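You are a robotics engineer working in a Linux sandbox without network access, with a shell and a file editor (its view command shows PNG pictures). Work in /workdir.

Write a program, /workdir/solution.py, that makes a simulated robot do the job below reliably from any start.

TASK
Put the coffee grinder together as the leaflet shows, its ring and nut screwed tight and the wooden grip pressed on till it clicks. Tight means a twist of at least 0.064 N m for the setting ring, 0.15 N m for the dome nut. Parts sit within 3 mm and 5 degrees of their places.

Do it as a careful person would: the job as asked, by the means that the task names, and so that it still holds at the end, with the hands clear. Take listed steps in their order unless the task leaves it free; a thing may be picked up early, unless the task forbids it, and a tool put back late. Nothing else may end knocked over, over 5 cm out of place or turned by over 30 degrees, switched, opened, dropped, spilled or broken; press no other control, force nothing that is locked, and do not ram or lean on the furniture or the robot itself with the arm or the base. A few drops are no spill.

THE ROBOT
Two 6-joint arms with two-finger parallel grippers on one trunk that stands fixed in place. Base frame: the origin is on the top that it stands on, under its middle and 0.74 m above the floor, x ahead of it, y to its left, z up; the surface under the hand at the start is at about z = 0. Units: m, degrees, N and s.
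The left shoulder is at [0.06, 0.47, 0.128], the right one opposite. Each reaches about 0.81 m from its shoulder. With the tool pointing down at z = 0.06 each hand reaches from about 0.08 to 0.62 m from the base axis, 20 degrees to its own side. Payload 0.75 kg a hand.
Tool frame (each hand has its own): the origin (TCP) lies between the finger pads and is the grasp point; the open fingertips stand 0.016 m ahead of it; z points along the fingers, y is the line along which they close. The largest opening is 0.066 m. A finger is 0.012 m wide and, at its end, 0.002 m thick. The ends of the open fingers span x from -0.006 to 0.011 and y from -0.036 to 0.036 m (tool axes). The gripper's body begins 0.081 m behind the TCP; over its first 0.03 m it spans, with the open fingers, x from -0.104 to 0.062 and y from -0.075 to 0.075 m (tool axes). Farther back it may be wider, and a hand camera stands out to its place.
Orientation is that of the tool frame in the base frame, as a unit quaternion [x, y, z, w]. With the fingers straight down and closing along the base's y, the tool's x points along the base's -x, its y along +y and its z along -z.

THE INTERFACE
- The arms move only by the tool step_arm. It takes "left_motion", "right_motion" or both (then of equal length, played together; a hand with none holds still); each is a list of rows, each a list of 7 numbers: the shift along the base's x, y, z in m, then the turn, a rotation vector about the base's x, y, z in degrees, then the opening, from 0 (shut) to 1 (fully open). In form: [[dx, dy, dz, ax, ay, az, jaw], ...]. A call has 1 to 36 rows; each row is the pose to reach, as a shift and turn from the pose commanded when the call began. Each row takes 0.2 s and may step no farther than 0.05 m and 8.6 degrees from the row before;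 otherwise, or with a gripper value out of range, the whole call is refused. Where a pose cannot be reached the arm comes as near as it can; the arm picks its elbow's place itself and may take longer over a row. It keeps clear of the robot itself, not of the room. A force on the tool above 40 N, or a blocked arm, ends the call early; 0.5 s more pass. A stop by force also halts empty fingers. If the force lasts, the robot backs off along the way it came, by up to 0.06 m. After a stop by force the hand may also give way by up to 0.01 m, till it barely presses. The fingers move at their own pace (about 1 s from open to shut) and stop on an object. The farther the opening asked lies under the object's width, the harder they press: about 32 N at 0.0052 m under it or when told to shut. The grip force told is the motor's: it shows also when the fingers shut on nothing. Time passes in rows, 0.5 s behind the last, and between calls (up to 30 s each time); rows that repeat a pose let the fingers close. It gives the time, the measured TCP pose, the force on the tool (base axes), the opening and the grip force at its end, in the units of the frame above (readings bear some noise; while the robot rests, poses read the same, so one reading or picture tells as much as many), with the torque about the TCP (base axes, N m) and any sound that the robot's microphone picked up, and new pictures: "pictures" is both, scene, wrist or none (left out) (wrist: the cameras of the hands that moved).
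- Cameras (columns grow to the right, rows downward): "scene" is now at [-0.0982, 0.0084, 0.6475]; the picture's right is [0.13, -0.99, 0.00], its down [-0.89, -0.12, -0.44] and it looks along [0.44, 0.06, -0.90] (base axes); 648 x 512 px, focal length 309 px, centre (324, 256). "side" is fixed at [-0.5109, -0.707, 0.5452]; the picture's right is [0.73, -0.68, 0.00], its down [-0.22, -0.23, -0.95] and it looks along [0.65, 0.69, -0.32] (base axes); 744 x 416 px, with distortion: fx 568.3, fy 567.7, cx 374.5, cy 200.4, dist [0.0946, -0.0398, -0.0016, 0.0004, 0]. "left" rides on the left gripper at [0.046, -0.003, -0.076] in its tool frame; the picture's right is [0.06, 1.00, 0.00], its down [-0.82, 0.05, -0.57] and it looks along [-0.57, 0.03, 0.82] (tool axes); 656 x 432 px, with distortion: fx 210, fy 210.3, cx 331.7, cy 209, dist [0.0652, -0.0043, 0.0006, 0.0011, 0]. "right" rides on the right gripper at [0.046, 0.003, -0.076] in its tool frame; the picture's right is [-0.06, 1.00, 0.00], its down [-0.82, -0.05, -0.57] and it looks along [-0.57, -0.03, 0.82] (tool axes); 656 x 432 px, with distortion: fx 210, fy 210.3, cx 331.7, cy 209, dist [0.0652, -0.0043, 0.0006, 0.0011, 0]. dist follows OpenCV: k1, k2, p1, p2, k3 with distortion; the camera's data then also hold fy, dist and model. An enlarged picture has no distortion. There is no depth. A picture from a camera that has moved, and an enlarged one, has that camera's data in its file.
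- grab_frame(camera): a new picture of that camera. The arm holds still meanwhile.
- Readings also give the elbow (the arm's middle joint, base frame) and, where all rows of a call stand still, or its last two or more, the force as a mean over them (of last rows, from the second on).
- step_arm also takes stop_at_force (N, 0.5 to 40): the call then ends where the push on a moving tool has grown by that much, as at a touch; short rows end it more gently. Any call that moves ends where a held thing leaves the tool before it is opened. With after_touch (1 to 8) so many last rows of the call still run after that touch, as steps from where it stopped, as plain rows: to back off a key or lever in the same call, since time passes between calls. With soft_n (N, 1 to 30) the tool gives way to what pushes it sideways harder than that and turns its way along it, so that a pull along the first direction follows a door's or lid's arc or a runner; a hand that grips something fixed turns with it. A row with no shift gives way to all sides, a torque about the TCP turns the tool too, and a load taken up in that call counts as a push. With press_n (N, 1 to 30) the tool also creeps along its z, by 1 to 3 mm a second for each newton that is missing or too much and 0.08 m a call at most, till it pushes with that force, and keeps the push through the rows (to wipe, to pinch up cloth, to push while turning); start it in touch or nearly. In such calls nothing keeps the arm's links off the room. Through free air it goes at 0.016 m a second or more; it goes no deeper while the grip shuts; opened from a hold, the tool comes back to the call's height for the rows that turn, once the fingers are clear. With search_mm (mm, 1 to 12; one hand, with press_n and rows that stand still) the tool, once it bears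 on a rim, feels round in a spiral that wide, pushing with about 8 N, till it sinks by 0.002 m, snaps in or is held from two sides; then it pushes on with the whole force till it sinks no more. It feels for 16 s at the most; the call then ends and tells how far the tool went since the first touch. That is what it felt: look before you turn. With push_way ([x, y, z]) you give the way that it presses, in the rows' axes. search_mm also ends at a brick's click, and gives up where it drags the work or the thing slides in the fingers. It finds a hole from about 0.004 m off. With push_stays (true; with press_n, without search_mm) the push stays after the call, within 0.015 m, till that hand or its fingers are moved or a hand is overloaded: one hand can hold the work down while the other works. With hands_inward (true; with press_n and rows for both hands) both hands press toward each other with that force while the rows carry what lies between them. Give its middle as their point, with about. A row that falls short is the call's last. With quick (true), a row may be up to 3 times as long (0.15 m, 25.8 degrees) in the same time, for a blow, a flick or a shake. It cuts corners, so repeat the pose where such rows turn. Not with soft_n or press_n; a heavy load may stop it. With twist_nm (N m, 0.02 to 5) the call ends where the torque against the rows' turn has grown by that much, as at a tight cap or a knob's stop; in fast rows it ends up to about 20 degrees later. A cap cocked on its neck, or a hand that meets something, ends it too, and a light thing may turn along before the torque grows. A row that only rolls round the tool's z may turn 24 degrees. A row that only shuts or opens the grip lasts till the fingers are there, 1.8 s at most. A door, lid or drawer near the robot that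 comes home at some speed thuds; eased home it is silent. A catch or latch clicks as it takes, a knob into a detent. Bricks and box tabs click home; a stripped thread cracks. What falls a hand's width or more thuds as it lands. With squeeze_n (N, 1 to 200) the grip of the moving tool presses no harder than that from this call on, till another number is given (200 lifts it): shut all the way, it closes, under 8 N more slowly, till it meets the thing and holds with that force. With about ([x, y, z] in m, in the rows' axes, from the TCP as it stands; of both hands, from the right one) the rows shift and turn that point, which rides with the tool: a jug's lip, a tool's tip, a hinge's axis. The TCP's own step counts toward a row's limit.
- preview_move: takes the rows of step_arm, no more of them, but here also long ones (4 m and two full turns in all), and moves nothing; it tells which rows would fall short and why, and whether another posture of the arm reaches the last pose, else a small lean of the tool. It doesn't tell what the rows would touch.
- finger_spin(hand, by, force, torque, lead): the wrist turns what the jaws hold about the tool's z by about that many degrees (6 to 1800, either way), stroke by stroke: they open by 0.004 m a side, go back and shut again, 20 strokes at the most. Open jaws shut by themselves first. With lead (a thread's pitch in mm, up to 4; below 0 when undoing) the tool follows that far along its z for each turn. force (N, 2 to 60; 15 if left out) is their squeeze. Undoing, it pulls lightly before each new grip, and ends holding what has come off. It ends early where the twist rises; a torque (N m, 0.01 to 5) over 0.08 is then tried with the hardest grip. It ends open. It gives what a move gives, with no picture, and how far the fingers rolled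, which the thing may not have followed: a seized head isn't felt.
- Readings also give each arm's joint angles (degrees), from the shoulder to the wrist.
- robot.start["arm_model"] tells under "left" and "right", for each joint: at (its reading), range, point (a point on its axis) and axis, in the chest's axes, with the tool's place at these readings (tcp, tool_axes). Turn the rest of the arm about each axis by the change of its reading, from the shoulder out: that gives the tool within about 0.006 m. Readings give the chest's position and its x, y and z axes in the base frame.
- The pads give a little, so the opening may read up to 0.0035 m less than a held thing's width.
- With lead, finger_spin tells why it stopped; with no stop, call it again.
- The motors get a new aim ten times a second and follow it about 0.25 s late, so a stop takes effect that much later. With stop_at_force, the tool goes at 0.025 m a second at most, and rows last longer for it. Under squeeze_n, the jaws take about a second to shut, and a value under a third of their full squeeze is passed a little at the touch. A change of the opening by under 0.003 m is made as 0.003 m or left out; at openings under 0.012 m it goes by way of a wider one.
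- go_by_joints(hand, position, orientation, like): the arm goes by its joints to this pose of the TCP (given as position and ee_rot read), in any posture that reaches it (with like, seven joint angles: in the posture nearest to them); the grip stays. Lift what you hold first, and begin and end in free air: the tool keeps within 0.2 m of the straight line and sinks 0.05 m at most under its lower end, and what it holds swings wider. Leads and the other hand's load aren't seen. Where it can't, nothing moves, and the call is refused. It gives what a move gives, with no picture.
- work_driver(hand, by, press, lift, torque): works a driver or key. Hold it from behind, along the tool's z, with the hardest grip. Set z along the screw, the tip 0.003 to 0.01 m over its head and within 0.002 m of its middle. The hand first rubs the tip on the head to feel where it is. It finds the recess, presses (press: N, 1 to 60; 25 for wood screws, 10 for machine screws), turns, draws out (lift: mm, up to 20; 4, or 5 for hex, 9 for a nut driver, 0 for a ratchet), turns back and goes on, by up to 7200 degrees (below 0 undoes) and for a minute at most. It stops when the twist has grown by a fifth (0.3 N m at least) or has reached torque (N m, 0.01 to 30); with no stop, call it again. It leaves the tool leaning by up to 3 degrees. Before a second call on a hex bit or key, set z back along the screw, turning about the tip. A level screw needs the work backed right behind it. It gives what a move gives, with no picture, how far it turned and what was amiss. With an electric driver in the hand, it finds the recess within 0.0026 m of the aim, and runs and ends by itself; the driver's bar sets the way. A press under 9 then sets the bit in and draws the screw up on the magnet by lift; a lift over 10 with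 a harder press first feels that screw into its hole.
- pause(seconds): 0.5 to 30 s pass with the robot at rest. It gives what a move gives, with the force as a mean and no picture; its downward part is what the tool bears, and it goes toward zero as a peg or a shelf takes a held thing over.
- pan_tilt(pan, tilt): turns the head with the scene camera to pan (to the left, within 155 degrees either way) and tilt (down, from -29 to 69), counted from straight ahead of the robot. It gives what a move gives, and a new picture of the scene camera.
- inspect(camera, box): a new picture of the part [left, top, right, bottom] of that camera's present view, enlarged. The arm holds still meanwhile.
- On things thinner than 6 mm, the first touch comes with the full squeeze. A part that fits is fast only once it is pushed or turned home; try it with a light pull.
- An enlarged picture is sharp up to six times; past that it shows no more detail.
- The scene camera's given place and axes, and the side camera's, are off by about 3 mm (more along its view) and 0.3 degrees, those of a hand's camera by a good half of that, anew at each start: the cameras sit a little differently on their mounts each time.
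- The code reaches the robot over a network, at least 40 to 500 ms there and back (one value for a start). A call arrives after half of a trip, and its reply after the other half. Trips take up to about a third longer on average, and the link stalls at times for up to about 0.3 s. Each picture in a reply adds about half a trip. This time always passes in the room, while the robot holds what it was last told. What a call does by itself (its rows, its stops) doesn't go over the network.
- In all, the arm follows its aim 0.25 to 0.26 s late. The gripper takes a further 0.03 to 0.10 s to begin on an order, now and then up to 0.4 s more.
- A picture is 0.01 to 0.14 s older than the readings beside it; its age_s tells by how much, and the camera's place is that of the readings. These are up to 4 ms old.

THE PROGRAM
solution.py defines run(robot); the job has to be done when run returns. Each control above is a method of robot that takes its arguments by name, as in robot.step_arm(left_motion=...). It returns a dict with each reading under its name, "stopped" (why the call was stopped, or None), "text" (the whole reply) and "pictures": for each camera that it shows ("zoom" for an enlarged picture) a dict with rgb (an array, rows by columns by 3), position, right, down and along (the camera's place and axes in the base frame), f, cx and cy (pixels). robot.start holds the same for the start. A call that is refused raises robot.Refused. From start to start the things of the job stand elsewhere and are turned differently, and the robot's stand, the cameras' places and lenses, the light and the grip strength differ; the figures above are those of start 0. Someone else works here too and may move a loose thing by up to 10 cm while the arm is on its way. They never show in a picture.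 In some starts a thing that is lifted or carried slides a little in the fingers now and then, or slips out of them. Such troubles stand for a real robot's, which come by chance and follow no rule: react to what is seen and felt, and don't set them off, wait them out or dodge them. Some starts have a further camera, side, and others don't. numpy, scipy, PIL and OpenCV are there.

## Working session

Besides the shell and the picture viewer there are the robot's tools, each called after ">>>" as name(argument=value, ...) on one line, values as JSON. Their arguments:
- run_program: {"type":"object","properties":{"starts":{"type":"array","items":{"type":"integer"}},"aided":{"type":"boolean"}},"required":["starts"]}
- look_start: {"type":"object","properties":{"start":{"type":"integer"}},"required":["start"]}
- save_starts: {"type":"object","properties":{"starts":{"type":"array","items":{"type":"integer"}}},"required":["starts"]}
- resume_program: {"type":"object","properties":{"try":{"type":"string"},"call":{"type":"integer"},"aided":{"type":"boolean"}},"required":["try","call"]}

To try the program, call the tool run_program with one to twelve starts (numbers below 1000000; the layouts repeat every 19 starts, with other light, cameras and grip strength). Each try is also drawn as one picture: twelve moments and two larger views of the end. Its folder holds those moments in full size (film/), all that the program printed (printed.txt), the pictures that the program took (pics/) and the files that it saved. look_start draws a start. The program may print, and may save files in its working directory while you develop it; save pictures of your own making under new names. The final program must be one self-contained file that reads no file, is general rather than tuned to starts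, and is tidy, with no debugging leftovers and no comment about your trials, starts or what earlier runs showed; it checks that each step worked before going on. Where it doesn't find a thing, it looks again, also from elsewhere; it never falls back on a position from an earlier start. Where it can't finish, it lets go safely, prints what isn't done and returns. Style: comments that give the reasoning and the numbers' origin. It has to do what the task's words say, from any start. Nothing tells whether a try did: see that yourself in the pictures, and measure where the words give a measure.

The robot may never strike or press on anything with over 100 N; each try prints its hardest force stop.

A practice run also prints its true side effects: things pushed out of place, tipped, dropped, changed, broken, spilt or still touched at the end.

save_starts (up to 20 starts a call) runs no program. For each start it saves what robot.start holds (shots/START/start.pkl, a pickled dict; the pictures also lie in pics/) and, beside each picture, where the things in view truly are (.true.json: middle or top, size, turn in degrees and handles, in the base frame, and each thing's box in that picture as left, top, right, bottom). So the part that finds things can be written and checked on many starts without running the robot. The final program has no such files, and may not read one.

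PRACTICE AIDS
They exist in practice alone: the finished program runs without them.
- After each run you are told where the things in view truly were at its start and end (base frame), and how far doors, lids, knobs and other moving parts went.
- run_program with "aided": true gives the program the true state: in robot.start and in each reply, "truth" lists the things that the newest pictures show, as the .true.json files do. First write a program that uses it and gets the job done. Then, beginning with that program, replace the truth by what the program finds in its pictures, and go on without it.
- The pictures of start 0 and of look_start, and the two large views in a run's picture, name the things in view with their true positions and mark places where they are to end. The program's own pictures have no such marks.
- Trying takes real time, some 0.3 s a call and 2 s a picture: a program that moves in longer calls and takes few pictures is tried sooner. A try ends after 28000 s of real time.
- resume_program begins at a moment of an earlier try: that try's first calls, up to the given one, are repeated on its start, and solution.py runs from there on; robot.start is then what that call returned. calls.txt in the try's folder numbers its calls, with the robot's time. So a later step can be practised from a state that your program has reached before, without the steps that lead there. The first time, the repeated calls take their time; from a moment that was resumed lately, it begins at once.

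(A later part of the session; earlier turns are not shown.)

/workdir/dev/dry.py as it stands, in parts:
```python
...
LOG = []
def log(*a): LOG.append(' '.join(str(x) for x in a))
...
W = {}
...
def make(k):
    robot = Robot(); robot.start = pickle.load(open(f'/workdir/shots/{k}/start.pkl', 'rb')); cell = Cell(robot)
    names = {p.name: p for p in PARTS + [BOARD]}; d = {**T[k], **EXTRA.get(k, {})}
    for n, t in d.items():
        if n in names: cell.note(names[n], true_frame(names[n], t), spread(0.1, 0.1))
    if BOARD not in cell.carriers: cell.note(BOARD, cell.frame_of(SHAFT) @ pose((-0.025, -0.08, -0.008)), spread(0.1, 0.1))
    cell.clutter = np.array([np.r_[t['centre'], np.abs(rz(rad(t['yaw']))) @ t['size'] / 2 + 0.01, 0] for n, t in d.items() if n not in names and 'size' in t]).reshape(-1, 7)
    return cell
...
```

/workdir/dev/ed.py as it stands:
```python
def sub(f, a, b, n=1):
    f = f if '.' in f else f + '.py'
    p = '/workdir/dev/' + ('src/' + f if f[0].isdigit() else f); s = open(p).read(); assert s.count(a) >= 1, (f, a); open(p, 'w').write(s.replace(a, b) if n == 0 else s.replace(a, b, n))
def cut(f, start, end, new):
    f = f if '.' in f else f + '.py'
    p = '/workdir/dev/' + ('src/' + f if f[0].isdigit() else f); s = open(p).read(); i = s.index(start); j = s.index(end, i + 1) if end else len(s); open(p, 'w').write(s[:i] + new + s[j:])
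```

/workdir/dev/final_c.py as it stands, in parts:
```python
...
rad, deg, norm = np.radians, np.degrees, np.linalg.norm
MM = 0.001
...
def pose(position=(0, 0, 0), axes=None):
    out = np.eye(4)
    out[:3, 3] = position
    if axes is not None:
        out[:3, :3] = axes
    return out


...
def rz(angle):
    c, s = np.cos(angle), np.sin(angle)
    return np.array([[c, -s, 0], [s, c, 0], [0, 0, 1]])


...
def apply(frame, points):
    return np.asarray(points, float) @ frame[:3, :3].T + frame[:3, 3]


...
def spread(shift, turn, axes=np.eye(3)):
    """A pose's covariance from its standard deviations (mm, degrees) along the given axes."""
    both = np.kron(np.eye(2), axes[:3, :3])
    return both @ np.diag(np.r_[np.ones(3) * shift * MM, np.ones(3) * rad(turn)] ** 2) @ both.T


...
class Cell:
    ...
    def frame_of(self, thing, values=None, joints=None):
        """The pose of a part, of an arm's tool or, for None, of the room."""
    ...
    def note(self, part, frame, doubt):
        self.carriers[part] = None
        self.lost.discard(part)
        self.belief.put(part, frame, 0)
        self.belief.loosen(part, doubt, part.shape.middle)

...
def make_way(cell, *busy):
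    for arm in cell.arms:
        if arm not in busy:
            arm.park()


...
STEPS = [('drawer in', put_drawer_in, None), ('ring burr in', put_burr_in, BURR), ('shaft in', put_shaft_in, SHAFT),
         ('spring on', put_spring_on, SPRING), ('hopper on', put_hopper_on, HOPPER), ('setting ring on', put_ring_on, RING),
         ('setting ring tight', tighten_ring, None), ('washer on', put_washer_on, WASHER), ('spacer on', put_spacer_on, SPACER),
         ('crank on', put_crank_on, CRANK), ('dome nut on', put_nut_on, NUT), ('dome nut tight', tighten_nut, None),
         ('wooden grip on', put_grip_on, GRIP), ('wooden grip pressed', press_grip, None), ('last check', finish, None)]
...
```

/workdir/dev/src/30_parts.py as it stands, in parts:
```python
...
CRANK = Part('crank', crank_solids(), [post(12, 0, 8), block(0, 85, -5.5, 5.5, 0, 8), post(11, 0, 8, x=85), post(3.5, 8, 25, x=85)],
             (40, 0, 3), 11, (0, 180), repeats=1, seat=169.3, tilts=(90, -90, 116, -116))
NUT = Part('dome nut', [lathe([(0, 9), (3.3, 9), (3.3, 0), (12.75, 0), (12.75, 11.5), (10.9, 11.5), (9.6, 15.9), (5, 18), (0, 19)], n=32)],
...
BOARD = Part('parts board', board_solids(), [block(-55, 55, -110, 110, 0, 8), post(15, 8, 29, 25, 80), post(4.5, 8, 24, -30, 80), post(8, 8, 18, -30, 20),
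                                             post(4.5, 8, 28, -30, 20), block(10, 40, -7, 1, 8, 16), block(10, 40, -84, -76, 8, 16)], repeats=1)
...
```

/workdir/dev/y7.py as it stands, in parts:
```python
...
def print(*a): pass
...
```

View /workdir/pics/g221.png

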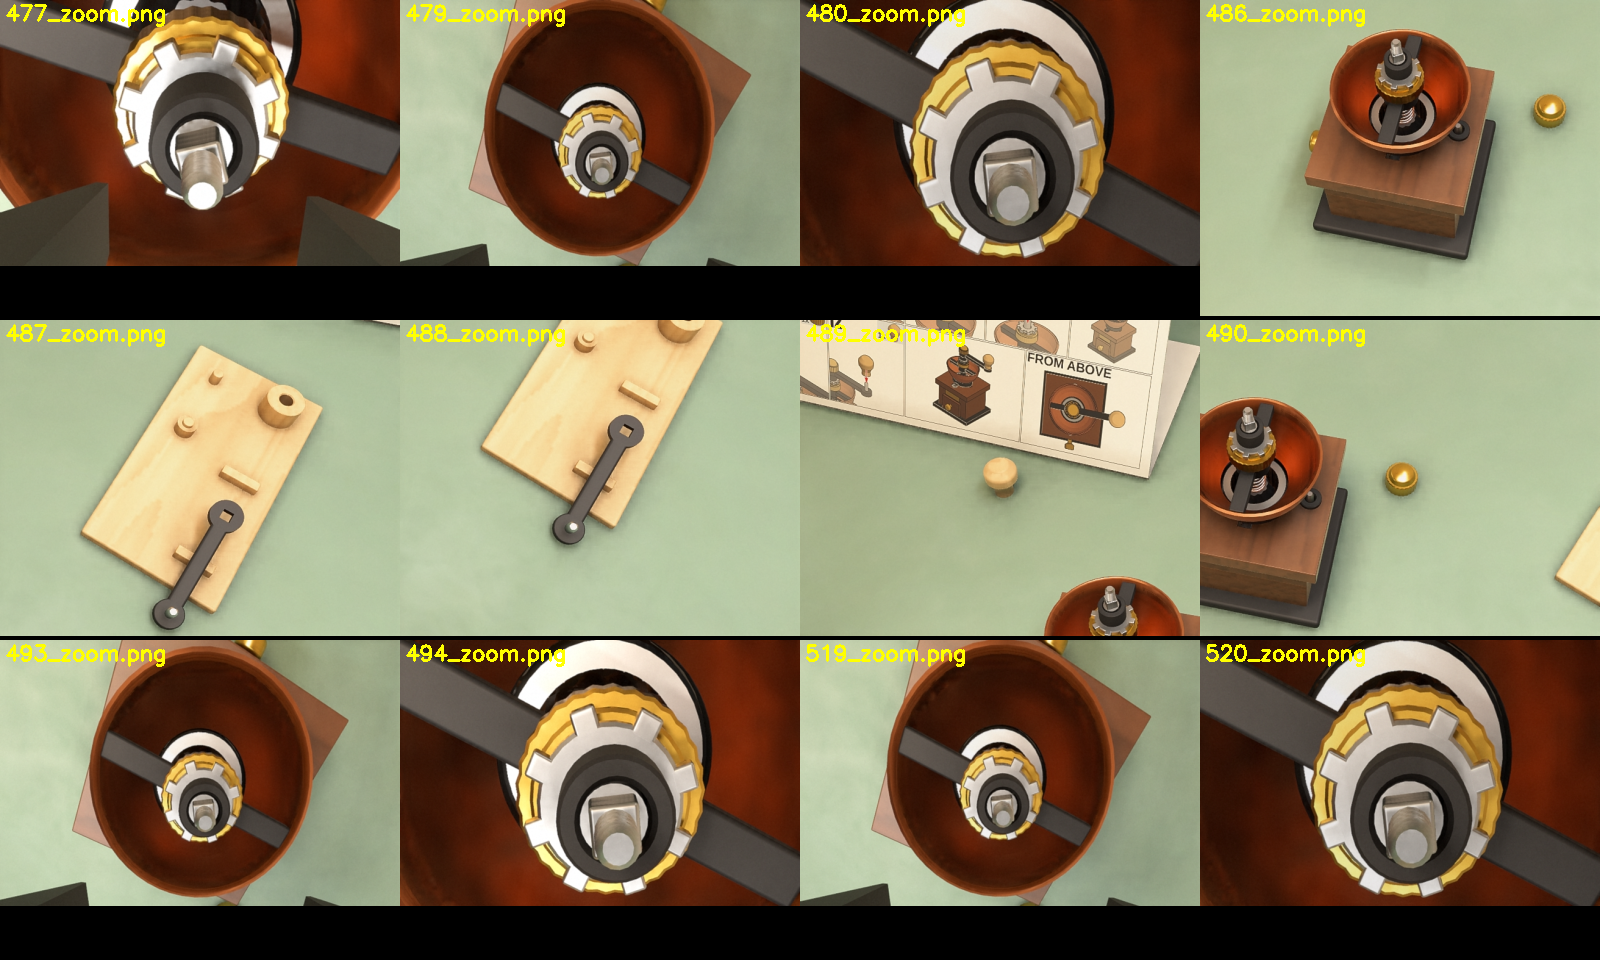

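```bash
cd /workdir; cat dev/src/75_find.py
```

```text
# ---------------------------------------------------------------------------------------------
# Finding things. Colour tells where a part may be, and its outline in an enlarged picture decides.
# ---------------------------------------------------------------------------------------------

# Warmth, greenness and brightness from the logarithms of red, green and blue. Counted from the
# table's own, they hardly change with the light or the camera.
TONES = np.array([[1, 0, -1], [-0.5, 1, -0.5], [1 / 3, 1 / 3, 1 / 3]], np.float32)
# In the order of the search: each part's tones, and the radius (mm) of a patch that has them.
LOOKS = {BODY: (0.57, -0.13, -0.75, 45), BOARD: (0.39, -0.05, 0.03, 50), HOPPER: (0.87, -0.14, -1.24, 36), DRAWER: (0.61, -0.04, -0.39, 28),
         SHAFT: (0.25, -0.06, -0.5, 8), WASHER: (0.1, -0.12, 0.09, 9), CRANK: (0.04, -0.08, -0.82, 8), BURR: (0.1, -0.04, -0.67, 20),
         GRIP: (0.46, -0.03, -0.02, 12), NUT: (0.88, 0.16, -0.48, 10), RING: (1.0, 0.13, -0.6, 12), SPACER: (0.0, 0.02, -1.4, 6),
         SPRING: (0.02, -0.08, -0.22, 7)}
ALIKE = {SPRING: SPACER, SPACER: SPRING, GRIP: RING}  # from above, the outline of the first also fits on the second
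ON_BOARD = {SHAFT: (0.025, 0.08, 0.008), WASHER: (-0.03, 0.02, 0.018)}  # in its socket, and on its peg
PITCH = 0.003
GROUND = np.stack(np.meshgrid(np.arange(-0.06, 0.72, PITCH), np.arange(-0.81, 0.81, PITCH), indexing='ij'), axis=-1)
# Shares of an outline that count as a find from afar, and at a pinch for a big thing. By chance up to 0.45 of it is
# found, and up to 0.75 on print or on a thing of similar shape.
SURE, LIKELY = 0.78, 0.55


def corners_of(blocks):
    around = np.array([(np.cos(angle), np.sin(angle), z) for angle in rad(np.arange(22.5, 360, 45)) for z in (-1, 1)])
    radius = blocks[:, None, 6:] * (1, 1, 0)
    return blocks[:, None, :3] + (blocks[:, None, 3:6] - radius) * np.sign(around) + radius * around * 1.1


class Overview:
    """A camera's whole view, with its colours counted from the table's."""

    def __init__(self, cell, arm):
        self.cell, self.arm, self.picture = cell, arm, cell.picture(arm)
        self.back = inv(cell.eye(arm, self.picture)(cell.belief.values))
        self.reached = np.min([norm(GROUND - each.shoulder[:2], axis=-1) for each in cell.arms], axis=0) < 0.66
        self.robot = self.mask(corners_of(ROBOT_BLOCKS))
        for each in cell.arms:
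            if each is arm:
                self.robot |= self.mask(apply(arm.tool(), fingers(arm.width()).corners).reshape(2, -1, 3))
            else:
                q = each.joints()
                limbs = [each.shoulder, each.links(q)[0], apply(each.tool(q), (0, 0, -HAND)), apply(each.tool(q), GRIP_POINT)]
                self.robot |= self.mask(corners_of(np.array([(*p, 0.04, 0.04, 0.04, 0.04) for p in pair])).reshape(-1, 3) for pair in zip(limbs, limbs[1:]))
        tones = np.log(self.picture.rgb + np.float32(8)) @ TONES.T
        middle = (np.abs(GROUND - (arm.tool()[:2, 3] if arm else (0.25, 0))) < (0.25, 0.4)).all(axis=-1)
        samples = self.on_plane(tones, 0)[middle & self.reached & (self.on_plane(~self.robot, 0) > 0.9)]
        self.tones = tones - np.median(samples[samples[:, 1] > np.median(samples[:, 1])], axis=0)
        self.bare = (np.abs(self.tones) < (0.25, 0.06, 0.7)).all(axis=-1)

    def mask(self, clouds):
        """The pixels within the outlines of some clouds of points."""
        mask = np.zeros(self.picture.size[::-1], np.uint8)
        for cloud in clouds:
            seen = apply(self.back, cloud)
            if np.any(seen[:, 2] > 0.01):
                cv2.fillConvexPoly(mask, cv2.convexHull(self.picture.pixels(seen[seen[:, 2] > 0.01]).round().astype(np.int32)), 1)
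        return mask > 0

    def known(self, *but):
        clouds = [apply(self.cell.frame_of(part), corners_of(part.blocks)) for part in self.cell.things() if part not in but]
        return self.robot | self.mask(np.concatenate(clouds) if clouds else [])

    def on_plane(self, image, height, ground=GROUND):
        """An image as it falls on the ground's grid, lifted to a height."""
        pixels = self.picture.pixels(apply(self.back, np.dstack([ground, np.full(ground.shape[:2], height)])))
        return cv2.remap(image.astype(np.float32), pixels.astype(np.float32), None, cv2.INTER_LINEAR)

    def spots(self, part, count):
        """The likeliest places of a part: patches that nothing else explains, with free table around
        them. Colour only ranks them, since metal may glare."""
        *tone, core = LOOKS[part]
        height = min(part.height * 0.6, 0.025) if part is not BODY else 0.06
        known = cv2.dilate(self.known(BOARD).astype(np.uint8), np.ones((3, 3))) > 0
        if BOARD in self.cell.things():
            board = self.known() & ~known
            known |= board.any() and board & (np.abs(self.tones - np.median(self.tones[board], axis=0)) < (0.15, 0.06, 0.25)).all(axis=-1)
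        tones, odd = self.on_plane(self.tones * ~known[..., None], height), 1 - self.on_plane(self.bare | known, height)
        misfit = np.sum(((cv2.GaussianBlur(tones, (0, 0), core * MM / PITCH / 2) - tone) / (0.15, 0.05, 0.3)) ** 2, axis=-1)
        inner, outer = (2 * int(radius * MM / PITCH) + 1 for radius in (1.5 * core + 3, 2 * core + 12))
        around = (cv2.blur(odd, (outer, outer)) * outer ** 2 - cv2.blur(odd, (inner, inner)) * inner ** 2) / (outer ** 2 - inner ** 2)
        merit = (cv2.GaussianBlur(odd, (0, 0), core * MM / PITCH / 2) - around - np.minimum(misfit, 12) / 24) * self.reached
        spots = []
        while len(spots) < count and merit.max() > 0.03:
            spots.append(np.r_[GROUND[np.unravel_index(merit.argmax(), merit.shape)], height])
            merit[norm(GROUND - spots[-1][:2], axis=-1) < 2 * core * MM + 0.01] = 0
        return spots

    def clutter(self):
        """Blocks for all else that stands on the table. A thing is taken to be as tall as the picture
        allows, up to the height of the leaflets."""
        other = cv2.morphologyEx((~self.bare & ~self.known()).astype(np.uint8), cv2.MORPH_OPEN, np.ones((7, 7)))
        ground, heights = GROUND[3::7, 3::7], np.arange(0, 0.265, 0.02)
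        solid = np.cumprod([self.on_plane(~other.astype(bool), height, ground) < 0.5 for height in heights], axis=0)
        blocks = []
        for row, tops in zip(ground, solid.sum(axis=0)):
            for top, run in itertools.groupby(zip(np.ceil(tops / 2) * 0.04, row), key=lambda item: item[0]):
                places = [place for _, place in run]
                if top:
                    blocks.append((*np.mean(places, axis=0), top / 2, 3.5 * PITCH, 3.5 * PITCH * len(places), top / 2, 0))
        return np.array(blocks).reshape(-1, 7)


Guess = collections.namedtuple('Guess', 'evidence share part frame doubt fitted')
Hint = collections.namedtuple('Hint', 'share part place')
ASLANT = spread([4, 4, 5], [8, 8, 6])


def standing(cell, part, place, axes):
    """The pose of a part that rests with its middle over a place, and the doubt of that pose.
    On the board or across its edge it may lie higher, and aslant. On its side it may be rolled any way."""
    frame = resting(part, place * (1, 1, 0), axes)
    rolled = spread(0, [0, 0, 45 * (part.repeats > 1 and not is_upright(frame))], axes)
    if BOARD in cell.things() and block_distance(apply(inv(cell.frame_of(BOARD)) @ frame, part.hull) * (1, 1, 0), BOARD.blocks[:1]).min() < MM:
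        return shifted(frame, UP * 0.008), ASLANT + rolled
    return frame, spread([3, 3, 0.3], [0.15, 0.15, 6]) if is_upright(frame) else spread([3, 3, 1], [3, 3, 6]) + rolled


def home(cell, part):
    """A special pose that a lost part may have, and its doubt: on its seat if it was last over that, or its own on the board."""
    if part in cell.upset and part in PARTS[2:] and {*PARTS[:PARTS.index(part)]} <= {BODY, *cell.mounted()} and BODY not in cell.lost:
        seat = seat_of(cell, part, 0, 2 * MM)[:3, 3]
        if norm((cell.upset[part][:3, 3] - seat)[:2]) < 0.04:
            return pose(seat, rz(yaw_of(cell.upset[part]))), spread([1.5, 1.5, 3], [3, 3, 15])
    if part in ON_BOARD and BOARD in cell.things():
        return cell.frame_of(BOARD) @ pose(ON_BOARD[part]), spread([1.5, 1.5, 0.3], [0.7, 0.7, 15])
    return None


def try_out(cell, arm, picture, part, frame, doubt):
    """Each edge that is found adds to the evidence for a pose, and each missing one takes from it.
    The share of the outline that is found counts for less if the part is mostly hidden."""
    cell.note(part, frame, doubt)
    score, fitted = cell.fit(arm, picture, part, least=np.inf)
    points, shown = cell.in_sight(arm, picture, part)
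    cell.lost.add(part)
    return Guess(points * (score - LIKELY), score * min(1, 2 * shown), part, frame, doubt, fitted)


def inside_another(cell, part, frame):
    core = apply(frame, part.shape.middle + 0.6 * (part.hull - part.shape.middle))
    return any(np.mean(block_distance(apply(inv(cell.frame_of(other)), core), other.blocks[1:5] if other is BOARD else other.blocks) < 0) > 0.2
               for other in cell.things())


def guess_home(cell, arm, part):
    """With no search there are fewer chance fits, so a smaller share will do."""
    expected = home(cell, part)
    picture = expected and cell.picture(arm, apply(expected[0], part.hull), 0.01)
    guess = picture and try_out(cell, arm, picture, part, *expected)
    return guess and guess._replace(share=guess.share + 0.2)


def guess_near(cell, arm, part, spot):
    """The best pose near a spot for each way in which the part may rest."""
    stances = part.stances if part in cell.upset else part.stances[:1]
    radii = [0.008 + 0.3 * norm(np.ptp(part.hull @ stance.T, axis=0)[:2]) for stance in stances]
    picture = cell.picture(arm, spot[None], part.shape.reach + max(radii))
    if picture is None:
        return []
    eye, guesses = cell.eye(arm, picture)(cell.belief.values), []

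    def on_ray(point, axes):
        ray, height = point - eye[:3, 3], apply(standing(cell, part, spot, axes)[0], part.shape.middle)[2]
        return standing(cell, part, eye[:3, 3] + ray * (height - eye[2, 3]) / ray[2], axes)

    for stance, radius in zip(stances, radii):
        repeats = part.repeats if abs(stance[2, 2]) > 0.99 else 1
        yaws = np.arange(0, 2 * np.pi / repeats, min(rad(15), 0.008 / part.shape.reach)) if repeats else [0]
        found = [eye @ frame for _, frame in search(picture, part.shape, [inv(eye) @ on_ray(spot, rz(yaw) @ stance)[0] for yaw in yaws], radius)]
        poses = [on_ray(apply(frame, part.shape.middle), rz(turn) @ frame[:3, :3])
                 for frame in found[:3 if repeats else 2] for turn in (0, np.pi)[:1 + (repeats == 1)]]
        for frame, _ in poses[:2]:
            # A long part slopes where one end lies on the board's edge, on a rail or on another part.
            if is_upright(frame) and (part is CRANK and frame[2, 3] > 0.005 or part in (CRANK, DRAWER) and part in cell.upset and arm):
                across = frame[:3, int(part is CRANK)]
                poses += [(nudged(frame, np.r_[0, 0, 0.005, across * slope], apply(frame, part.shape.middle)), ASLANT) for slope in rad([-12, 12])]
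        tried = [try_out(cell, arm, picture, part, *each) for each in poses if not inside_another(cell, part, each[0])]
        guesses += sorted((guess for guess in tried if not inside_another(cell, part, guess.fitted)), key=lambda guess: guess.evidence)[-1:]
    return sorted(guesses, key=lambda guess: -guess.evidence)


def guess_again(cell, arm, guess):
    """Tries a guess from another side, where a chance fit or the wrong way up doesn't hold."""
    picture = cell.picture(arm, apply(guess.fitted, guess.part.hull), 0.01)
    again = try_out(cell, arm, picture, guess.part, guess.fitted, guess.doubt) if picture else guess._replace(share=0)
    return again._replace(share=(guess.share + again.share) / 2)


def accept(cell, arm, guess):
    part = guess.part
    cell.note(part, guess.frame, guess.doubt)
    if part is BODY and BODY in cell.upset and cell.upset[BODY][:3, 0] @ guess.frame[:3, 0] < 0:
        turn_round(cell, BODY)
    if not cell.look(arm, part, least=0.35):
        cell.lost.add(part)
    elif guess.frame[2, 3] > 0.05 and (cell.frame_of(part) - seat_of(cell, part, 0))[2, 3] < 2.5 * MM:
        cell.hand_over(part, BODY, spread(0, 0))


def in_clutter(cell, guess):
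    """Whether a guess lies at something much bigger than its part, whose print and edges give chance fits."""
    middle, radius = apply(guess.fitted, guess.part.shape.middle) * (1, 1, 0), 2 * guess.part.shape.reach + 0.01
    around = np.array([middle + rz(yaw) @ (radius, 0, 0.01) for yaw in YAWS])
    return len(cell.clutter) > 0 and bool(np.mean(block_distance(around, cell.clutter) < MM) > 0.3)


def is_its_like(cell, arm, guess):
    """Whether a guess has caught another lost part, which fits better there and explains more edges."""
    other = ALIKE.get(guess.part)
    if other not in cell.lost or guess.share < LIKELY:
        return False
    rivals = guess_near(cell, arm, other, apply(guess.fitted, guess.part.shape.middle))
    return any(rival.share - guess.share + (rival.evidence - guess.evidence) / 200 > 0 for rival in rivals)


def look_for_lost(view):
    """Notes the parts that are plainly seen; these leave fewer places for the others. How a small part has
    fallen can't be told from afar. Gives hints of places that call for a closer look."""
    cell, arm, hints = view.cell, view.arm, []
    for (count, for_big), part in itertools.product(((3, 0.7), (7, LIKELY)), LOOKS):
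        if part not in cell.lost:
            continue
        big = part in (BODY, BOARD)
        least = for_big if big else np.inf if part in cell.upset else SURE
        near = (guess for spot in view.spots(part, count) for guess in guess_near(cell, arm, part, spot)[:1]
                if not is_its_like(cell, arm, guess))
        guesses = []
        for guess in filter(None, itertools.chain([guess_home(cell, arm, part)], near)):
            guesses.append(guess)
            if guess.share > max(least, SURE):
                break
        guesses.sort(key=lambda guess: -guess.share)
        if guesses and guesses[0].share > least:
            accept(cell, arm, guesses[0])
        elif not big and count > 3:
            hints += [(guess.share - in_clutter(cell, guess), part, apply(guess.fitted, part.shape.middle)) for guess in guesses[:4]]
            hints += [(1, part, apply(home(cell, part)[0], part.shape.middle))] if home(cell, part) else []
            hints += [(LIKELY, part, np.r_[cell.upset[part][:2, 3], 0.01])] if part in cell.upset else []
    return [Hint(*hint) for hint in hints]


def close_views(cell, place, heights=(0.07, 0.14, 0.22)):
    """Brings a hand's camera to where it sees a place from near by and aslant, and then to another side of it."""
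    marks, options = place + 0.015 * np.array([(1, 0, 0), (-1, 0, 0), (0, 1, 0), (0, -1, 0)]), []
    backs = {thing: inv(cell.frame_of(thing)) for thing in cell.things()}
    for arm, height, facing, lean in itertools.product(cell.arms, heights, YAWS, rad([0, 30])):
        frame = hand_at(place + rz(facing) @ (-0.7 * height, 0, height), facing, lean)
        cost = burden(cell, arm, [frame, shifted(frame, -UP * 0.02)], WIDEST)
        if cost < np.inf and not arm.load:
            hidden = [thing.shape.hides(apply(back @ frame, CAMERA_PLACE[arm.name]), apply(back, marks)) for thing, back in backs.items()]
            options.append((cost + 12 * height - lean + 4 * np.mean(np.any(hidden, axis=0)), facing, arm, frame))
    while options:
        _, facing, arm, frame = min(options, key=lambda option: option[0])
        make_way(cell, arm)
        arm.travel(frame, WIDEST)
        yield arm
        options = [(option[0] + (option[2] is not arm), *option[1:]) for option in options if np.cos(option[1] - facing) < 0.3]


def look_closely(cell, place):
    """Notes the lost part that is at a place, if there is one. At a draw it is taken to be on its foot,
    the more so if no hand has had it yet."""
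    def merit(guess):
        return guess.share - guess.part.shows - 0.2 * in_clutter(cell, guess)

    views, guesses = close_views(cell, place), []
    arm = next(views, None)
    for part in sorted(cell.lost - {BODY, BOARD}, key=PARTS.index) if arm else ():
        if home(cell, part) and norm((home(cell, part)[0][:3, 3] - place)[:2]) < 0.02:
            guesses.append(guess_home(cell, arm, part))
        if place[2] < 0.08:
            guesses += guess_near(cell, arm, part, place)
    guesses = [guess for guess in guesses if guess and merit(guess) > -0.08]
    if guesses:
        arm = next(views, arm)
        best = max((guess_again(cell, arm, guess) for guess in guesses),
                   key=lambda guess: merit(guess) + (0.05 if guess.part in cell.handled else 0.2) * is_upright(guess.frame))
        if merit(best) > 0:
            accept(cell, arm, best)


def turn_round(cell, thing):
    cell.belief.derive(thing, lambda values: values[thing] @ pose(axes=rz(np.pi)))


def tell_front(cell):
    """The body's outline is nearly the same from the front and from behind. Colour tells them apart:
    the opening shows the black base plate, where the back wall is as brown as the corners."""
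    def views():
        yield None
        options = []
        for arm, side, skew, lean in itertools.product(cell.arms, (1, -1), rad([0, 25, -25, 50, -50]), rad([15, 0, 30, -15])):
            facing = side * np.pi / 2 + skew
            frame = cell.frame_of(BODY) @ hand_at(rz(facing) @ (-0.11, 0, 0.13), facing, lean)
            options.append((burden(cell, arm, [frame, shifted(frame, -UP * 0.015)], WIDEST) + abs(skew), arm, frame))
        for cost, arm, frame in sorted(options, key=lambda option: option[0])[:6:2]:
            if cost < np.inf:
                make_way(cell, arm)
                arm.travel(frame, WIDEST)
                see_body(cell, arm)
                yield arm

    for arm in views():
        body, eye = cell.frame_of(BODY), cell.eye(arm)(cell.belief.values)
        toward = unit(apply(inv(body), eye[:3, 3]) - (0, 0, 0.02))
        side = np.sign(toward[1])
        points = np.array([(x, side * 48.5, z) for x in (-38, 38, -12, -6, 0, 6, 12) for z in (17, 20, 23)]) * MM
        hidden = np.any([shape.hides(inv(frame)[:3, 3], apply(inv(frame) @ inv(eye) @ body, points))
                         for shape, frame in cell.in_front(BODY, eye, None) + [(BODY.shape, inv(eye) @ body)]], axis=0)
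        picture = abs(toward[1]) > 0.3 and not hidden[6:].any() and not hidden[:6].all() and cell.picture(arm, apply(body, points), 0.01)
        if picture:
            pixels = picture.pixels(apply(inv(eye) @ body, points))
            warmth = cv2.remap(np.log(cv2.blur(picture.rgb, (5, 5)) + np.float32(8)) @ TONES[0], pixels[None].astype(np.float32), None, cv2.INTER_LINEAR)[0]
            colder = np.median(warmth[:6][~hidden[:6]]) - np.median(warmth[6:])
            if not 0.12 < colder < 0.25:
                return turn_round(cell, BODY) if (colder > 0.2) != (side < 0) else None
    raise Trouble("the body's front cannot be seen")


def calibrate(cell, arm):
    """Looks at the nearest big thing from three sides, which tells the errors of the wrist's joints.
    From afar that thing may have been taken for standing the other way round."""
    thing = min({BODY, BOARD} - cell.lost, key=lambda part: norm(cell.frame_of(part)[:3, 3] - arm.shoulder) - 0.2 * (part is BODY))
    place = cell.frame_of(thing)[:3, 3]
    heading = bearing(place - arm.shoulder)

    def is_seen():
        for least in (0.75, 0.75, 0.6, 0.6):
            if cell.look(arm, thing, least):
                return True
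            turn_round(cell, thing)
        return False

    seen = []
    for facing, lean in rad([(0, 25), (90, 0), (-90, 0)]):
        frames = [hand_at(place - rz(heading) @ (back, 0, 0) + UP * 0.17, heading + facing, lean) for back in np.arange(0, 0.2, 0.02)]
        frames = [frame for frame in frames if burden(cell, arm, [frame, shifted(frame, -UP * 0.02)], WIDEST) < 1]
        if frames:
            make_way(cell, arm)
            arm.travel(frames[0], WIDEST)
            seen.append(is_seen())
    if seen and not any(seen):
        cell.lose(thing)
        raise Trouble(f'the {thing} is not where it was')
    arm.calibrated = True


def hidden_patches(view):
    """Places on the table that a view doesn't show, first the big ones that lie among the parts."""
    cell, ground = view.cell, GROUND[::5, ::5]
    rods = np.concatenate(list(footprints(cell).values()))
    free = np.array([np.min(norm(row[:, None] - rods[:, :2], axis=-1) - rods[:, 3], axis=1) > 0.01 for row in ground])
    hidden = free & view.reached[::5, ::5] & (view.on_plane(~view.known(), 0.01, ground) < 0.5)
    middle = np.mean([(0.3, 0)] + [cell.frame_of(part)[:2, 3] for part in cell.things()], axis=0)
    merit = hidden * cv2.blur(np.float32(hidden), (7, 7)) * np.exp(-norm(ground - middle, axis=-1) / 0.3)
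    while merit.max() > 0.04:
        place = ground[np.unravel_index(merit.argmax(), merit.shape)]
        merit[norm(ground - place, axis=-1) < 0.15] = 0
        yield np.r_[place, 0.01]


def other_views(view):
    """Views of the hands' cameras: of what is hidden from the head, and then from places all over the table."""
    cell = view.cell
    for place in itertools.islice(hidden_patches(view), 8):
        with contextlib.suppress(Trouble, StopIteration):
            yield Overview(cell, next(close_views(cell, place, (0.14, 0.22))))
    for (heading, turn), arm in itertools.product(((20, 90), (55, -90), (40, 0), (0, 60), (70, 0)), cell.arms):
        heading = arm.side * rad(heading)
        frame = hand_at(arm.shoulder + rz(heading) @ (0.4, 0, 0.13), heading + arm.side * rad(turn))
        if not arm.load and burden(cell, arm, [frame, shifted(frame, -UP * 0.02)], WIDEST) < 2:
            make_way(cell, arm)
            arm.travel(frame, WIDEST)
            yield Overview(cell, arm)


def still_there(view, part):
    """A part that the head can't see well is taken to be where it was; a hand looks before it takes it."""
    cell, least = view.cell, 0.6 if part in (BODY, BOARD) else 0.4
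    cell.belief.loosen(part, spread([1, 1, 0], [0, 0, 1]), part.shape.middle)
    hull = apply(cell.frame_of(part), part.hull)
    outline = view.mask([hull])
    picture = np.sum(outline & ~view.robot) > outline.sum() / 2 and cell.picture(None, hull, 0.008)
    return not picture or cell.in_sight(None, picture, part)[1] < 0.5 or cell.fit(None, picture, part, least)[0] >= least


def survey(cell):
    """Checks that all loose things are where they were, and looks for those that are missing: with the
    head, from near by at each likely place, from other points of view, and last at the unlikely places."""
    make_way(cell)
    cell.head = Picture(cell.call('pan_tilt', pan=14, tilt=58)['pictures']['scene']).pose  # the whole table is in view
    view = Overview(cell, None)
    for part in cell.things():
        if cell.carriers[part] is None and not still_there(view, part):
            cell.lose(part)
    if CRANK in cell.mounted() and BODY not in cell.lost:
        with contextlib.suppress(Trouble):
            see_crank(cell, None)
    hints, views, looked_at = look_for_lost(view), other_views(view), []
    while True:
        cell.clutter = view.clutter()
        for arm in cell.arms:
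            if not arm.calibrated and {BODY, BOARD} - cell.lost:
                calibrate(cell, arm)
        missing = cell.lost - {BOARD}
        if not missing:
            return
        hints = [hint for hint in hints if hint.part in missing and all(norm(hint.place - place) > 0.015 for place in looked_at)]
        best = max(hints, key=lambda hint: hint.share) if hints and len(looked_at) < 20 else None
        if (not best or best.share < LIKELY) and (other := next(views, None)):
            hints += look_for_lost(other)
        elif best:
            looked_at.append(best.place)
            with contextlib.suppress(Trouble):
                look_closely(cell, best.place)
        else:
            raise Missing(f'the {" and the ".join(map(str, missing))} cannot be found')
```

```bash
cd /workdir/dev; grep -n "edges" src/*.py | grep -v "^src/20_vis" ; grep -n "^class Part" -A42 src/30_parts.py; grep -n "^def crank_solids" -A14 src/30_parts.py; sed -n 104,122p src/30_parts.py; sed -n 120,143p src/70_hands.py; sed -n 179,194p src/70_hands.py; sed -n 244,260p src/70_hands.py; cat dry.py
```

```text
src/30_parts.py:84:    one of its tilts, which follow from its shape. Foot is how it is held upside down, and edges are
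src/30_parts.py:88:    def __init__(self, name, solids, blocks, hold=(0, 0, 0), width=0, facings=ALL_ROUND, repeats=0, seat=0, tilts=(), foot=None, edges=(), shows=0.6):
src/30_parts.py:90:        self.holds = [Hold(np.array(each[0]) * MM, each[1] * MM, rad(each[2])) for each in ((hold, width, facings), foot or (hold, width, facings), *edges)]
src/30_parts.py:91:        (self.hold, self.width, self.facings), self.foot, *self.edges = self.holds
src/30_parts.py:111:              (0, -2, 28), 53.7, (90, -90), repeats=1, seat=12, edges=[((x, -30.8, 28.5), 10.8, (0, 180)) for x in (-15, 15)], shows=0.55)
src/70_hands.py:43:def grasps(part, edges=False, leans=LEANS):
src/70_hands.py:47:    for hold, tip in [(part.holds[0], tip) for tip in rad([0, 9, -9])] + [(hold, 0) for hold in part.edges * edges]:
src/70_hands.py:309:    spots, options = free_spots(cell, part, bodies), grasps(part, edges=True)
src/70_hands.py:311:        options = grasps(part, edges=True, leans=STEEP)
src/75_find.py:200:    """Whether a guess lies at something much bigger than its part, whose print and edges give chance fits."""
src/75_find.py:207:    """Whether a guess has caught another lost part, which fits better there and explains more edges."""
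80:class Part:
81-    """A thing's look and bulk, and how it is held: the point that comes between the fingertips, its
82-    width there, and the ways that the hand may face (degrees from the part's x; any, if none are given).
83-    Its seat is the height of its foot over the body's when it has been put on. After a fall it may rest at
84-    one of its tilts, which follow from its shape. Foot is how it is held upside down, and edges are
85-    holds off its middle, for when a hand has no room for the usual one. Shows is the least share
86-    of its outline that is found from near by; coils, knurls and bright metal hide much of it."""
87-
88-    def __init__(self, name, solids, blocks, hold=(0, 0, 0), width=0, facings=ALL_ROUND, repeats=0, seat=0, tilts=(), foot=None, edges=(), shows=0.6):
89-        self.name, self.shape, self.blocks, self.shows = name, Shape(*solids), np.array(blocks), shows
90-        self.holds = [Hold(np.array(each[0]) * MM, each[1] * MM, rad(each[2])) for each in ((hold, width, facings), foot or (hold, width, facings), *edges)]
91-        (self.hold, self.width, self.facings), self.foot, *self.edges = self.holds
92-        self.seat = seat * MM
93-        self.repeats = repeats  # how often it looks the same in one turn; 0 for a round part
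94-        self.yaws = np.linspace(0, 2 * np.pi, repeats or 24, endpoint=False)
95-        corners = np.unique(np.round(self.shape.corners / (4 * MM)), axis=0, return_index=True)[1]
96-        self.hull = self.shape.corners[corners[::1 + len(corners) // 120]]
97-        self.height = self.shape.size[2]
98-        self.tilts = rad([0, *tilts])
99-        self.stances = [(rx if self.shape.size[0] > self.shape.size[1] + MM else ry)(tilt) for tilt in self.tilts]
100-
101-    def width_at(self, grasp):
102-        return min(self.holds, key=lambda hold: norm(hold.point - apply(grasp, GRIP_POINT))).width
103-
104-    def __repr__(self):
105-        return self.name
106-
107-
108-BODY = Part('grinder body', body_solids(), [block(-60, 60, -60, 60, 0, 12), block(-56, 56, -56, 56, 0, 89), post(3, 89, 98, y=40), post(3, 89, 98, y=-40)],
109-            (0, 40, 80), 32, (0, 180), repeats=1)
110-DRAWER = Part('grounds drawer', drawer_solids(), [block(-27, 27, -30, 57, 0, 34), block(-30, 30, -36, -30, 0, 41), block(-9, 9, -57, -36, 13, 31)],
111-              (0, -2, 28), 53.7, (90, -90), repeats=1, seat=12, edges=[((x, -30.8, 28.5), 10.8, (0, 180)) for x in (-15, 15)], shows=0.55)
112-BURR = Part('ring burr', burr_solids(), [post(23, 0, 24), block(-29.5, 29.5, -4, 4, 0, 8.5)], (0, 0, 17.5), 46,
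113-            np.r_[-60:61:15, 120:241:15], repeats=2, seat=75, tilts=(90, 180), foot=((0, 0, 14), 46, (60, -60, 120, -120)))
114-SHAFT = Part('burr shaft', shaft_solids(), [post(5, 0, 134), post(15, 22, 44)], (0, 0, 100), 10, repeats=4, seat=54, tilts=(96,),
115-             foot=((0, 0, 56), 10, ALL_ROUND), shows=0.52)
116-SPRING = Part('spring', [tube(6.4, 7.8, 23.5)], [post(8, 0, 24)], (0, 0, 12), 16, seat=98, tilts=(90,), shows=0.44)
117-HOPPER = Part('copper hopper', hopper_solids(), [post(47, 0, 46), post(11, 32, 52), post(7, 52, 60)], (0, 0, 40), 21.6, (0, 180),
118-              repeats=2, seat=88.8, tilts=(67, 161), foot=((0, 0, 4.5), 56, (45, -45, 135, -135)), shows=0.48)
119-RING = Part('setting ring', [lathe([(7.5, 0), (15.5, 0), (15.5, 10.2), (12.9, 10.2), (12.9, 13), (5.95, 13), (5.95, 10.5), (7.5, 10), (7.5, 0)], n=32)],
120-            [post(15.5, 0, 10), post(13, 10, 13)], (0, 0, 3.5), 31, seat=143.5, tilts=(90, 180), foot=((0, 0, 5), 31, ALL_ROUND), shows=0.53)
121-WASHER = Part('star washer', [tube(5.96, 11.3, 4)] + [slab(11, 14.1, -1.66, 1.66, 0, 4) @ rz(k * np.pi / 4).T for k in range(8)],
122-              [post(14.2, 0, 4)], (0, 0, 0.5), 27, np.arange(8) * 45 + 22.5, repeats=8, seat=152.2, shows=0.48)
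54:def crank_solids():
55-    hub = circle(12, 0, 32)[:, :2]
56-    hole = onto_square(hub, 3.9)
57-    return [np.array([level(hole, 0), level(hub, 0), level(hub, 8), level(hole, 8), level(hole, 0)]), slab(10, 76, -5.5, 5.5, 0.3, 7.8),
58-            lathe([(0, 0), (10.8, 0), (10.8, 7.9), (0, 7.9)], (85, 0, 0), 32),
59-            lathe([(0, 7.9), (3.4, 7.9), (3.4, 23.3), (2.4, 24.8), (0, 24.8)], (85, 0, 0), 16)]
60-
61-
62-def board_solids():
63-    return [slab(-54.8, 54.8, -109.7, 109.7, 0, 8), lathe([(0, 8), (14.7, 8), (14.7, 28), (0, 28)], (25, 80, 0), 24),
64-            lathe([(0, 8), (4.3, 8), (4.3, 20), (0, 20)], (-30, 80, 0), 16), slab(10, 40, -7, 1, 8, 16), slab(10, 40, -84, -76, 8, 16)]
65-
66-
67-ALL_ROUND = np.arange(0, 360, 15)
68-Hold = collections.namedtuple('Hold', 'point width facings')
    def __repr__(self):
        return self.name


BODY = Part('grinder body', body_solids(), [block(-60, 60, -60, 60, 0, 12), block(-56, 56, -56, 56, 0, 89), post(3, 89, 98, y=40), post(3, 89, 98, y=-40)],
            (0, 40, 80), 32, (0, 180), repeats=1)
DRAWER = Part('grounds drawer', drawer_solids(), [block(-27, 27, -30, 57, 0, 34), block(-30, 30, -36, -30, 0, 41), block(-9, 9, -57, -36, 13, 31)],
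              (0, -2, 28), 53.7, (90, -90), repeats=1, seat=12, edges=[((x, -30.8, 28.5), 10.8, (0, 180)) for x in (-15, 15)], shows=0.55)
BURR = Part('ring burr', burr_solids(), [post(23, 0, 24), block(-29.5, 29.5, -4, 4, 0, 8.5)], (0, 0, 17.5), 46,
            np.r_[-60:61:15, 120:241:15], repeats=2, seat=75, tilts=(90, 180), foot=((0, 0, 14), 46, (60, -60, 120, -120)))
SHAFT = Part('burr shaft', shaft_solids(), [post(5, 0, 134), post(15, 22, 44)], (0, 0, 100), 10, repeats=4, seat=54, tilts=(96,),
             foot=((0, 0, 56), 10, ALL_ROUND), shows=0.52)
SPRING = Part('spring', [tube(6.4, 7.8, 23.5)], [post(8, 0, 24)], (0, 0, 12), 16, seat=98, tilts=(90,), shows=0.44)
HOPPER = Part('copper hopper', hopper_solids(), [post(47, 0, 46), post(11, 32, 52), post(7, 52, 60)], (0, 0, 40), 21.6, (0, 180),
              repeats=2, seat=88.8, tilts=(67, 161), foot=((0, 0, 4.5), 56, (45, -45, 135, -135)), shows=0.48)
RING = Part('setting ring', [lathe([(7.5, 0), (15.5, 0), (15.5, 10.2), (12.9, 10.2), (12.9, 13), (5.95, 13), (5.95, 10.5), (7.5, 10), (7.5, 0)], n=32)],
            [post(15.5, 0, 10), post(13, 10, 13)], (0, 0, 3.5), 31, seat=143.5, tilts=(90, 180), foot=((0, 0, 5), 31, ALL_ROUND), shows=0.53)
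WASHER = Part('star washer', [tube(5.96, 11.3, 4)] + [slab(11, 14.1, -1.66, 1.66, 0, 4) @ rz(k * np.pi / 4).T for k in range(8)],
              [post(14.2, 0, 4)], (0, 0, 0.5), 27, np.arange(8) * 45 + 22.5, repeats=8, seat=152.2, shows=0.48)

    width, (out, above) = part.width_at(grasp), way_out(cell.frame_of(part), part, grasp)
    make_way(cell, arm)
    cell.failed.append((part, arm, grasp[:3, :3]))  # should the part be needed again, another grasp is tried first
    arm.travel(aim(above + 0.03), width + SPARE)
    for up, doubts in ((above + 0.008, [1.5]), (2 * MM, [0, 2])):  # the first fit may have caught a shadow
        if not any(is_there(doubt) for doubt in doubts):
            cell.lose(part)
            raise Trouble(f'the {part} is not where it was')
        if not arm.line(aim(up), speed=0.06):
            raise Trouble(f'the {arm} met something over the {part}')
    arm.settle(aim(0), 1.5 * MM, height=1.2 * MM)
    cell.handled.add(part)
    arm.grip(0)
    if abs(arm.width() - width + 1.5 * MM) > 5 * MM:
        arm.grip(width + SPARE)
        arm.line(aim(above + 0.03))
        cell.lose(part)
        raise Trouble(f'the fingers missed the {part}')
    cell.hand_over(part, arm, spread([1, 1, 0.7], [2, 2, 4]))
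    cell.belief.loosen(part, spread(0, [deg(norm(gap(grasp, held)[3:])), 0, 0]), part.hold)
    cell.presume(part, inv(held), [9, 0.4, 9], [1.5, 9, 9])  # the fingers centre what they take


def take(cell, arm, part, grasp):
    """Takes a part and lifts it. One that has slid far meanwhile is put straight back."""
    close_on(cell, arm, part, *grasp)
    start, width = arm.tool(), arm.width()
    lift_clear(cell, arm)
    if arm.width() < width - 3 * MM or not see_load(cell, arm):
        lower(cell, arm, lambda up: shifted(start, UP * up), 0)
        let_go(cell, arm, None, apply(cell.frame_of(part), part.hull)[:, 2].max() + 0.025)
        cell.lose(part)
        raise Trouble(f'the {part} has slid in the fingers')


def grinder_top(cell):
    return max(cell.frame_of(part)[2, 3] + part.height for part in (BODY, *cell.mounted()))


        apart = min(norm(body[:2, 3] - (x, y)) for body in (cell.frame_of(BODY), *bodies)) - radius
        near, far = sorted(norm(arm.shoulder[:2] - (x, y)) for arm in cell.arms)
        if room > 0.004 and apart > KEEP_OUT and 0.2 < near < 0.55:
            tight = max(0.04 - room, 0) * 6 + max(0.015 - room, 0) * 30 + max(KEEP_OUT + 0.02 - apart, 0) * 10
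            spots.append((tight + max(far - 0.56, 0) + norm(cell.frame_of(part)[:2, 3] - (x, y)) / 2, x, y))
    return [np.array([x, y, 0]) for _, x, y in sorted(spots)]


def set_down(cell, arm, frame):
    """Puts the load on the table, or the shaft, which can't stand by itself, into its socket."""
    part = arm.load
    deep = 0.02 * (part is SHAFT and is_upright(frame))

    def aim(up):
        return shifted(cell.frame_of(BOARD) @ on_board if deep else frame, UP * up) @ inv(cell.belief.values[part])

    on_board = inv(cell.frame_of(BOARD)) @ frame if deep else None
# kinematic dry run of the plan on the true layouts:  dry.py k...
import sys, glob, pickle, time
src = '\n\n'.join(open(f).read() for f in sorted(glob.glob('/workdir/dev/src/*.py')))
exec(compile(src, 'all.py', 'exec')); open('all.py', 'w').write(src)
from lay import T
np.set_printoptions(precision=1, suppress=True, linewidth=200)
class Robot:
    class Refused(Exception): pass
LOG = []
def log(*a): LOG.append(' '.join(str(x) for x in a))
def setq(arm, q):
    f = arm.links(q)[1]; r = arm.cell.readings
    r[arm.name + '_position'] = f[:3, 3]; r[arm.name + '_ee_rot'] = Rotation.from_matrix(f[:3, :3]).as_quat(); arm.command = f
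W = {}
def follow(self, path, free=True, **k):
    q = path[-1]; cell = self.cell
    if self.load and self.load not in (BODY, DRAWER):
        f = self.tool(q) @ cell.belief.values[self.load]
        floor = self.load.seat if norm((f - cell.frame_of(BODY))[:2, 3]) < (0.01 if self.load is not GRIP else 0.09) else 0
        if f[2, 3] < floor: q = self.joints_for(shifted(self.tool(q), UP * (floor - f[2, 3])))
    if free and len(path) > 3 and sys._getframe(1).f_code.co_name == 'travel':
        r = self.room(path).min()
        if r < 0.004: log(f'[tight {r * 1000:.0f} {sys._getframe(2).f_code.co_name}]')
    setq(self, q); W['rows'] = W.get('rows', 0) + len(path) + 5
    if self.opening > 0: cell.readings[self.name + '_grip_width'] = self.opening
    return True
def grip(self, opening, squeeze=200):
    self.opening = opening = min(opening, WIDEST); f = sys._getframe(1).f_locals
    if 'pinch' in f: self.cell.snaps = 1
    self.cell.readings[self.name + '_grip_width'] = opening or (f['width'] if 'width' in f else f['part'].width if 'part' in f else 0.021)
Arm.follow, Arm.grip, Arm.resume = follow, grip, lambda self: None
Arm.send = lambda self, frames, **k: setq(self, self.solve(frames[-1])) or True
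Cell.look = lambda *a, **k: True
tell_front = lambda cell: None
def see_crank(cell, arm): cell.belief.put(CRANK, pose(UP * CRANK.seat, rz(yaw_of(cell.belief.values[CRANK]))), spread(1, 1))
def wind(arm, tight):
    q = arm.joints(); q[5] = arm.side * STROKE; setq(arm, q)
    return True
def traced(name, text):
    f = globals()[name]
    def g(*a, **k):
        t = time.time(); r = f(*a, **k); log(text(r, *a, **k)) ; return r
    globals()[name] = g
def brief(f): return f"({f[0, 3]:.2f},{f[1, 3]:.2f},{deg(yaw_of(f)):.0f})"
_c = close_on
def close_on(cell, arm, part, grasp, held):
    w = cell.frame_of(part) @ grasp; log(f"{part.name.split()[-1]}:{arm.name[0]}{deg(np.arctan2(-w[2, 0], -w[2, 2])):.0f}".replace('-0', '0') + '/' * (not np.allclose(grasp, held))); _c(cell, arm, part, grasp, held)
traced('set_down', lambda r, cell, arm, f: 'ASIDE' + brief(f) + ('' if is_upright(f) else f't{deg(lean_of(f)):.0f}'))
traced('drag_body', lambda r, cell, arm, g, f: 'DRAG' + brief(f))
traced('spin', lambda r, cell, arm, part, *a: 'SPIN' + part.name.split()[-1])
traced('best_pinch', lambda r, cell, f: '-' if r[0] == np.inf else f'p{r[1].name[0]}{r[0]:.1f}')
def true_frame(part, t):
    F = pose(t['centre'], rz(rad(t['yaw']))); F[:3, 3] -= F[:3, :3] @ (part.shape.middle * [1, 1, 0]); F[2, 3] = t['foot_top_z'][0] if not (part is CRANK and t['tilt']) else 0.008
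    return F
def make(k):
    robot = Robot(); robot.start = pickle.load(open(f'/workdir/shots/{k}/start.pkl', 'rb')); cell = Cell(robot)
    names = {p.name: p for p in PARTS + [BOARD]}; d = {**T[k], **EXTRA.get(k, {})}
    for n, t in d.items():
        if n in names: cell.note(names[n], true_frame(names[n], t), spread(0.1, 0.1))
    if BOARD not in cell.carriers: cell.note(BOARD, cell.frame_of(SHAFT) @ pose((-0.025, -0.08, -0.008)), spread(0.1, 0.1))
    cell.clutter = np.array([np.r_[t['centre'], np.abs(rz(rad(t['yaw']))) @ t['size'] / 2 + 0.01, 0] for n, t in d.items() if n not in names and 'size' in t]).reshape(-1, 7)
    return cell
EXTRA = {}
if __name__ == '__main__':
  for k in map(int, sys.argv[1:]):
    LOG.clear(); W.clear(); t0 = time.time(); cell = make(k); log(brief(cell.frame_of(BODY)))
    try:
        make_way(cell)
        for name, step, part in STEPS: step(cell)
    except Trouble as t: log('TROUBLE', t)
    print(k, ' '.join(LOG), f"| {W['rows'] * 0.2:.0f}s cpu {time.time() - t0:.0f}", flush=True)
```

```bash
cd /workdir/dev; cat > y9.py <<'E'
import sys
exec(open('dry.py').read().split("if __name__")[0])
k = 12
def trial(off, yaw, z=0.016):
    LOG.clear(); W.clear(); cell = make(k)
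    board = cell.frame_of(BOARD)
    f = board @ pose((0.025, -0.08, z), rz(rad(-90 + yaw))) @ pose((-off * MM, 0, 0))
    cell.note(CRANK, f, spread(0.1, 0.1))
    try:
        make_way(cell)
        for name, step, part in STEPS[:10]: step(cell)
    except Trouble as t: log('TROUBLE', t)
    print(off, yaw, apply(f, CRANK.shape.middle).round(3), ' '.join(x for x in LOG[-7:] if x[0] not in '-p'), flush=True)
for a in sys.argv[1:]:
    trial(*map(float, a.split(',')))
E
ls ../shots | sort -n | head -22 | tr '\n' ' '; echo; echo before; timeout 200 python3 y9.py 43,0
python3 - <<'E'
from ed import *
sub('30_parts.py', "(40, 0, 3), 11, (0, 180), repeats=1, seat=169.3, tilts=(90, -90, 116, -116))",
    "(40, 0, 3), 11, (0, 180), repeats=1, seat=169.3, tilts=(90, -90, 116, -116),\n             edges=[((x, 0, 3), 11, (0, 180)) for x in (22, 60)])  # its middle may lie on a rail or beside a peg of the board")
E
echo after; (timeout 250 python3 y9.py 43,0 36,0 31,10 > a.txt 2>&1 &) ; timeout 250 python3 y9.py 49,0 40,25 43,180; sleep 3; cat a.txt
```

```text
0 1 2 3 4 5 6 7 8 9 10 11 12 13 14 15 16 17 18 
before
43.0 0.0 [ 0.2 -0.2  0. ] shaft:r30 spring:l0 hopper:l0 ring:l15 washer:l45 spacer:l0 crank:r30
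after
49.0 0.0 [ 0.2 -0.2  0. ] shaft:r30 spring:l0 hopper:l0 ring:l15 washer:l45 spacer:l0 crank:r-30
40.0 25.0 [ 0.2 -0.2  0. ] shaft:r30 spring:l0 hopper:l0 ring:l15 washer:l45 spacer:l0 crank:r30
43.0 180.0 [ 0.2 -0.2  0. ] shaft:r30 spring:l0 hopper:l0 ring:l15 washer:l45 spacer:l0 crank:r-30
43.0 0.0 [ 0.2 -0.2  0. ] shaft:r30 spring:l0 hopper:l0 ring:l15 washer:l45 spacer:l0 crank:r30
36.0 0.0 [ 0.2 -0.2  0. ] shaft:r30 spring:l0 hopper:l0 ring:l15 washer:l45 spacer:l0 crank:r30
31.0 10.0 [ 0.2 -0.2  0. ] hopper:l0 ring:l15 washer:l45 spacer:l0 crank:r15 ASIDE(0.14,-0.02,-60) crank:r-30
```

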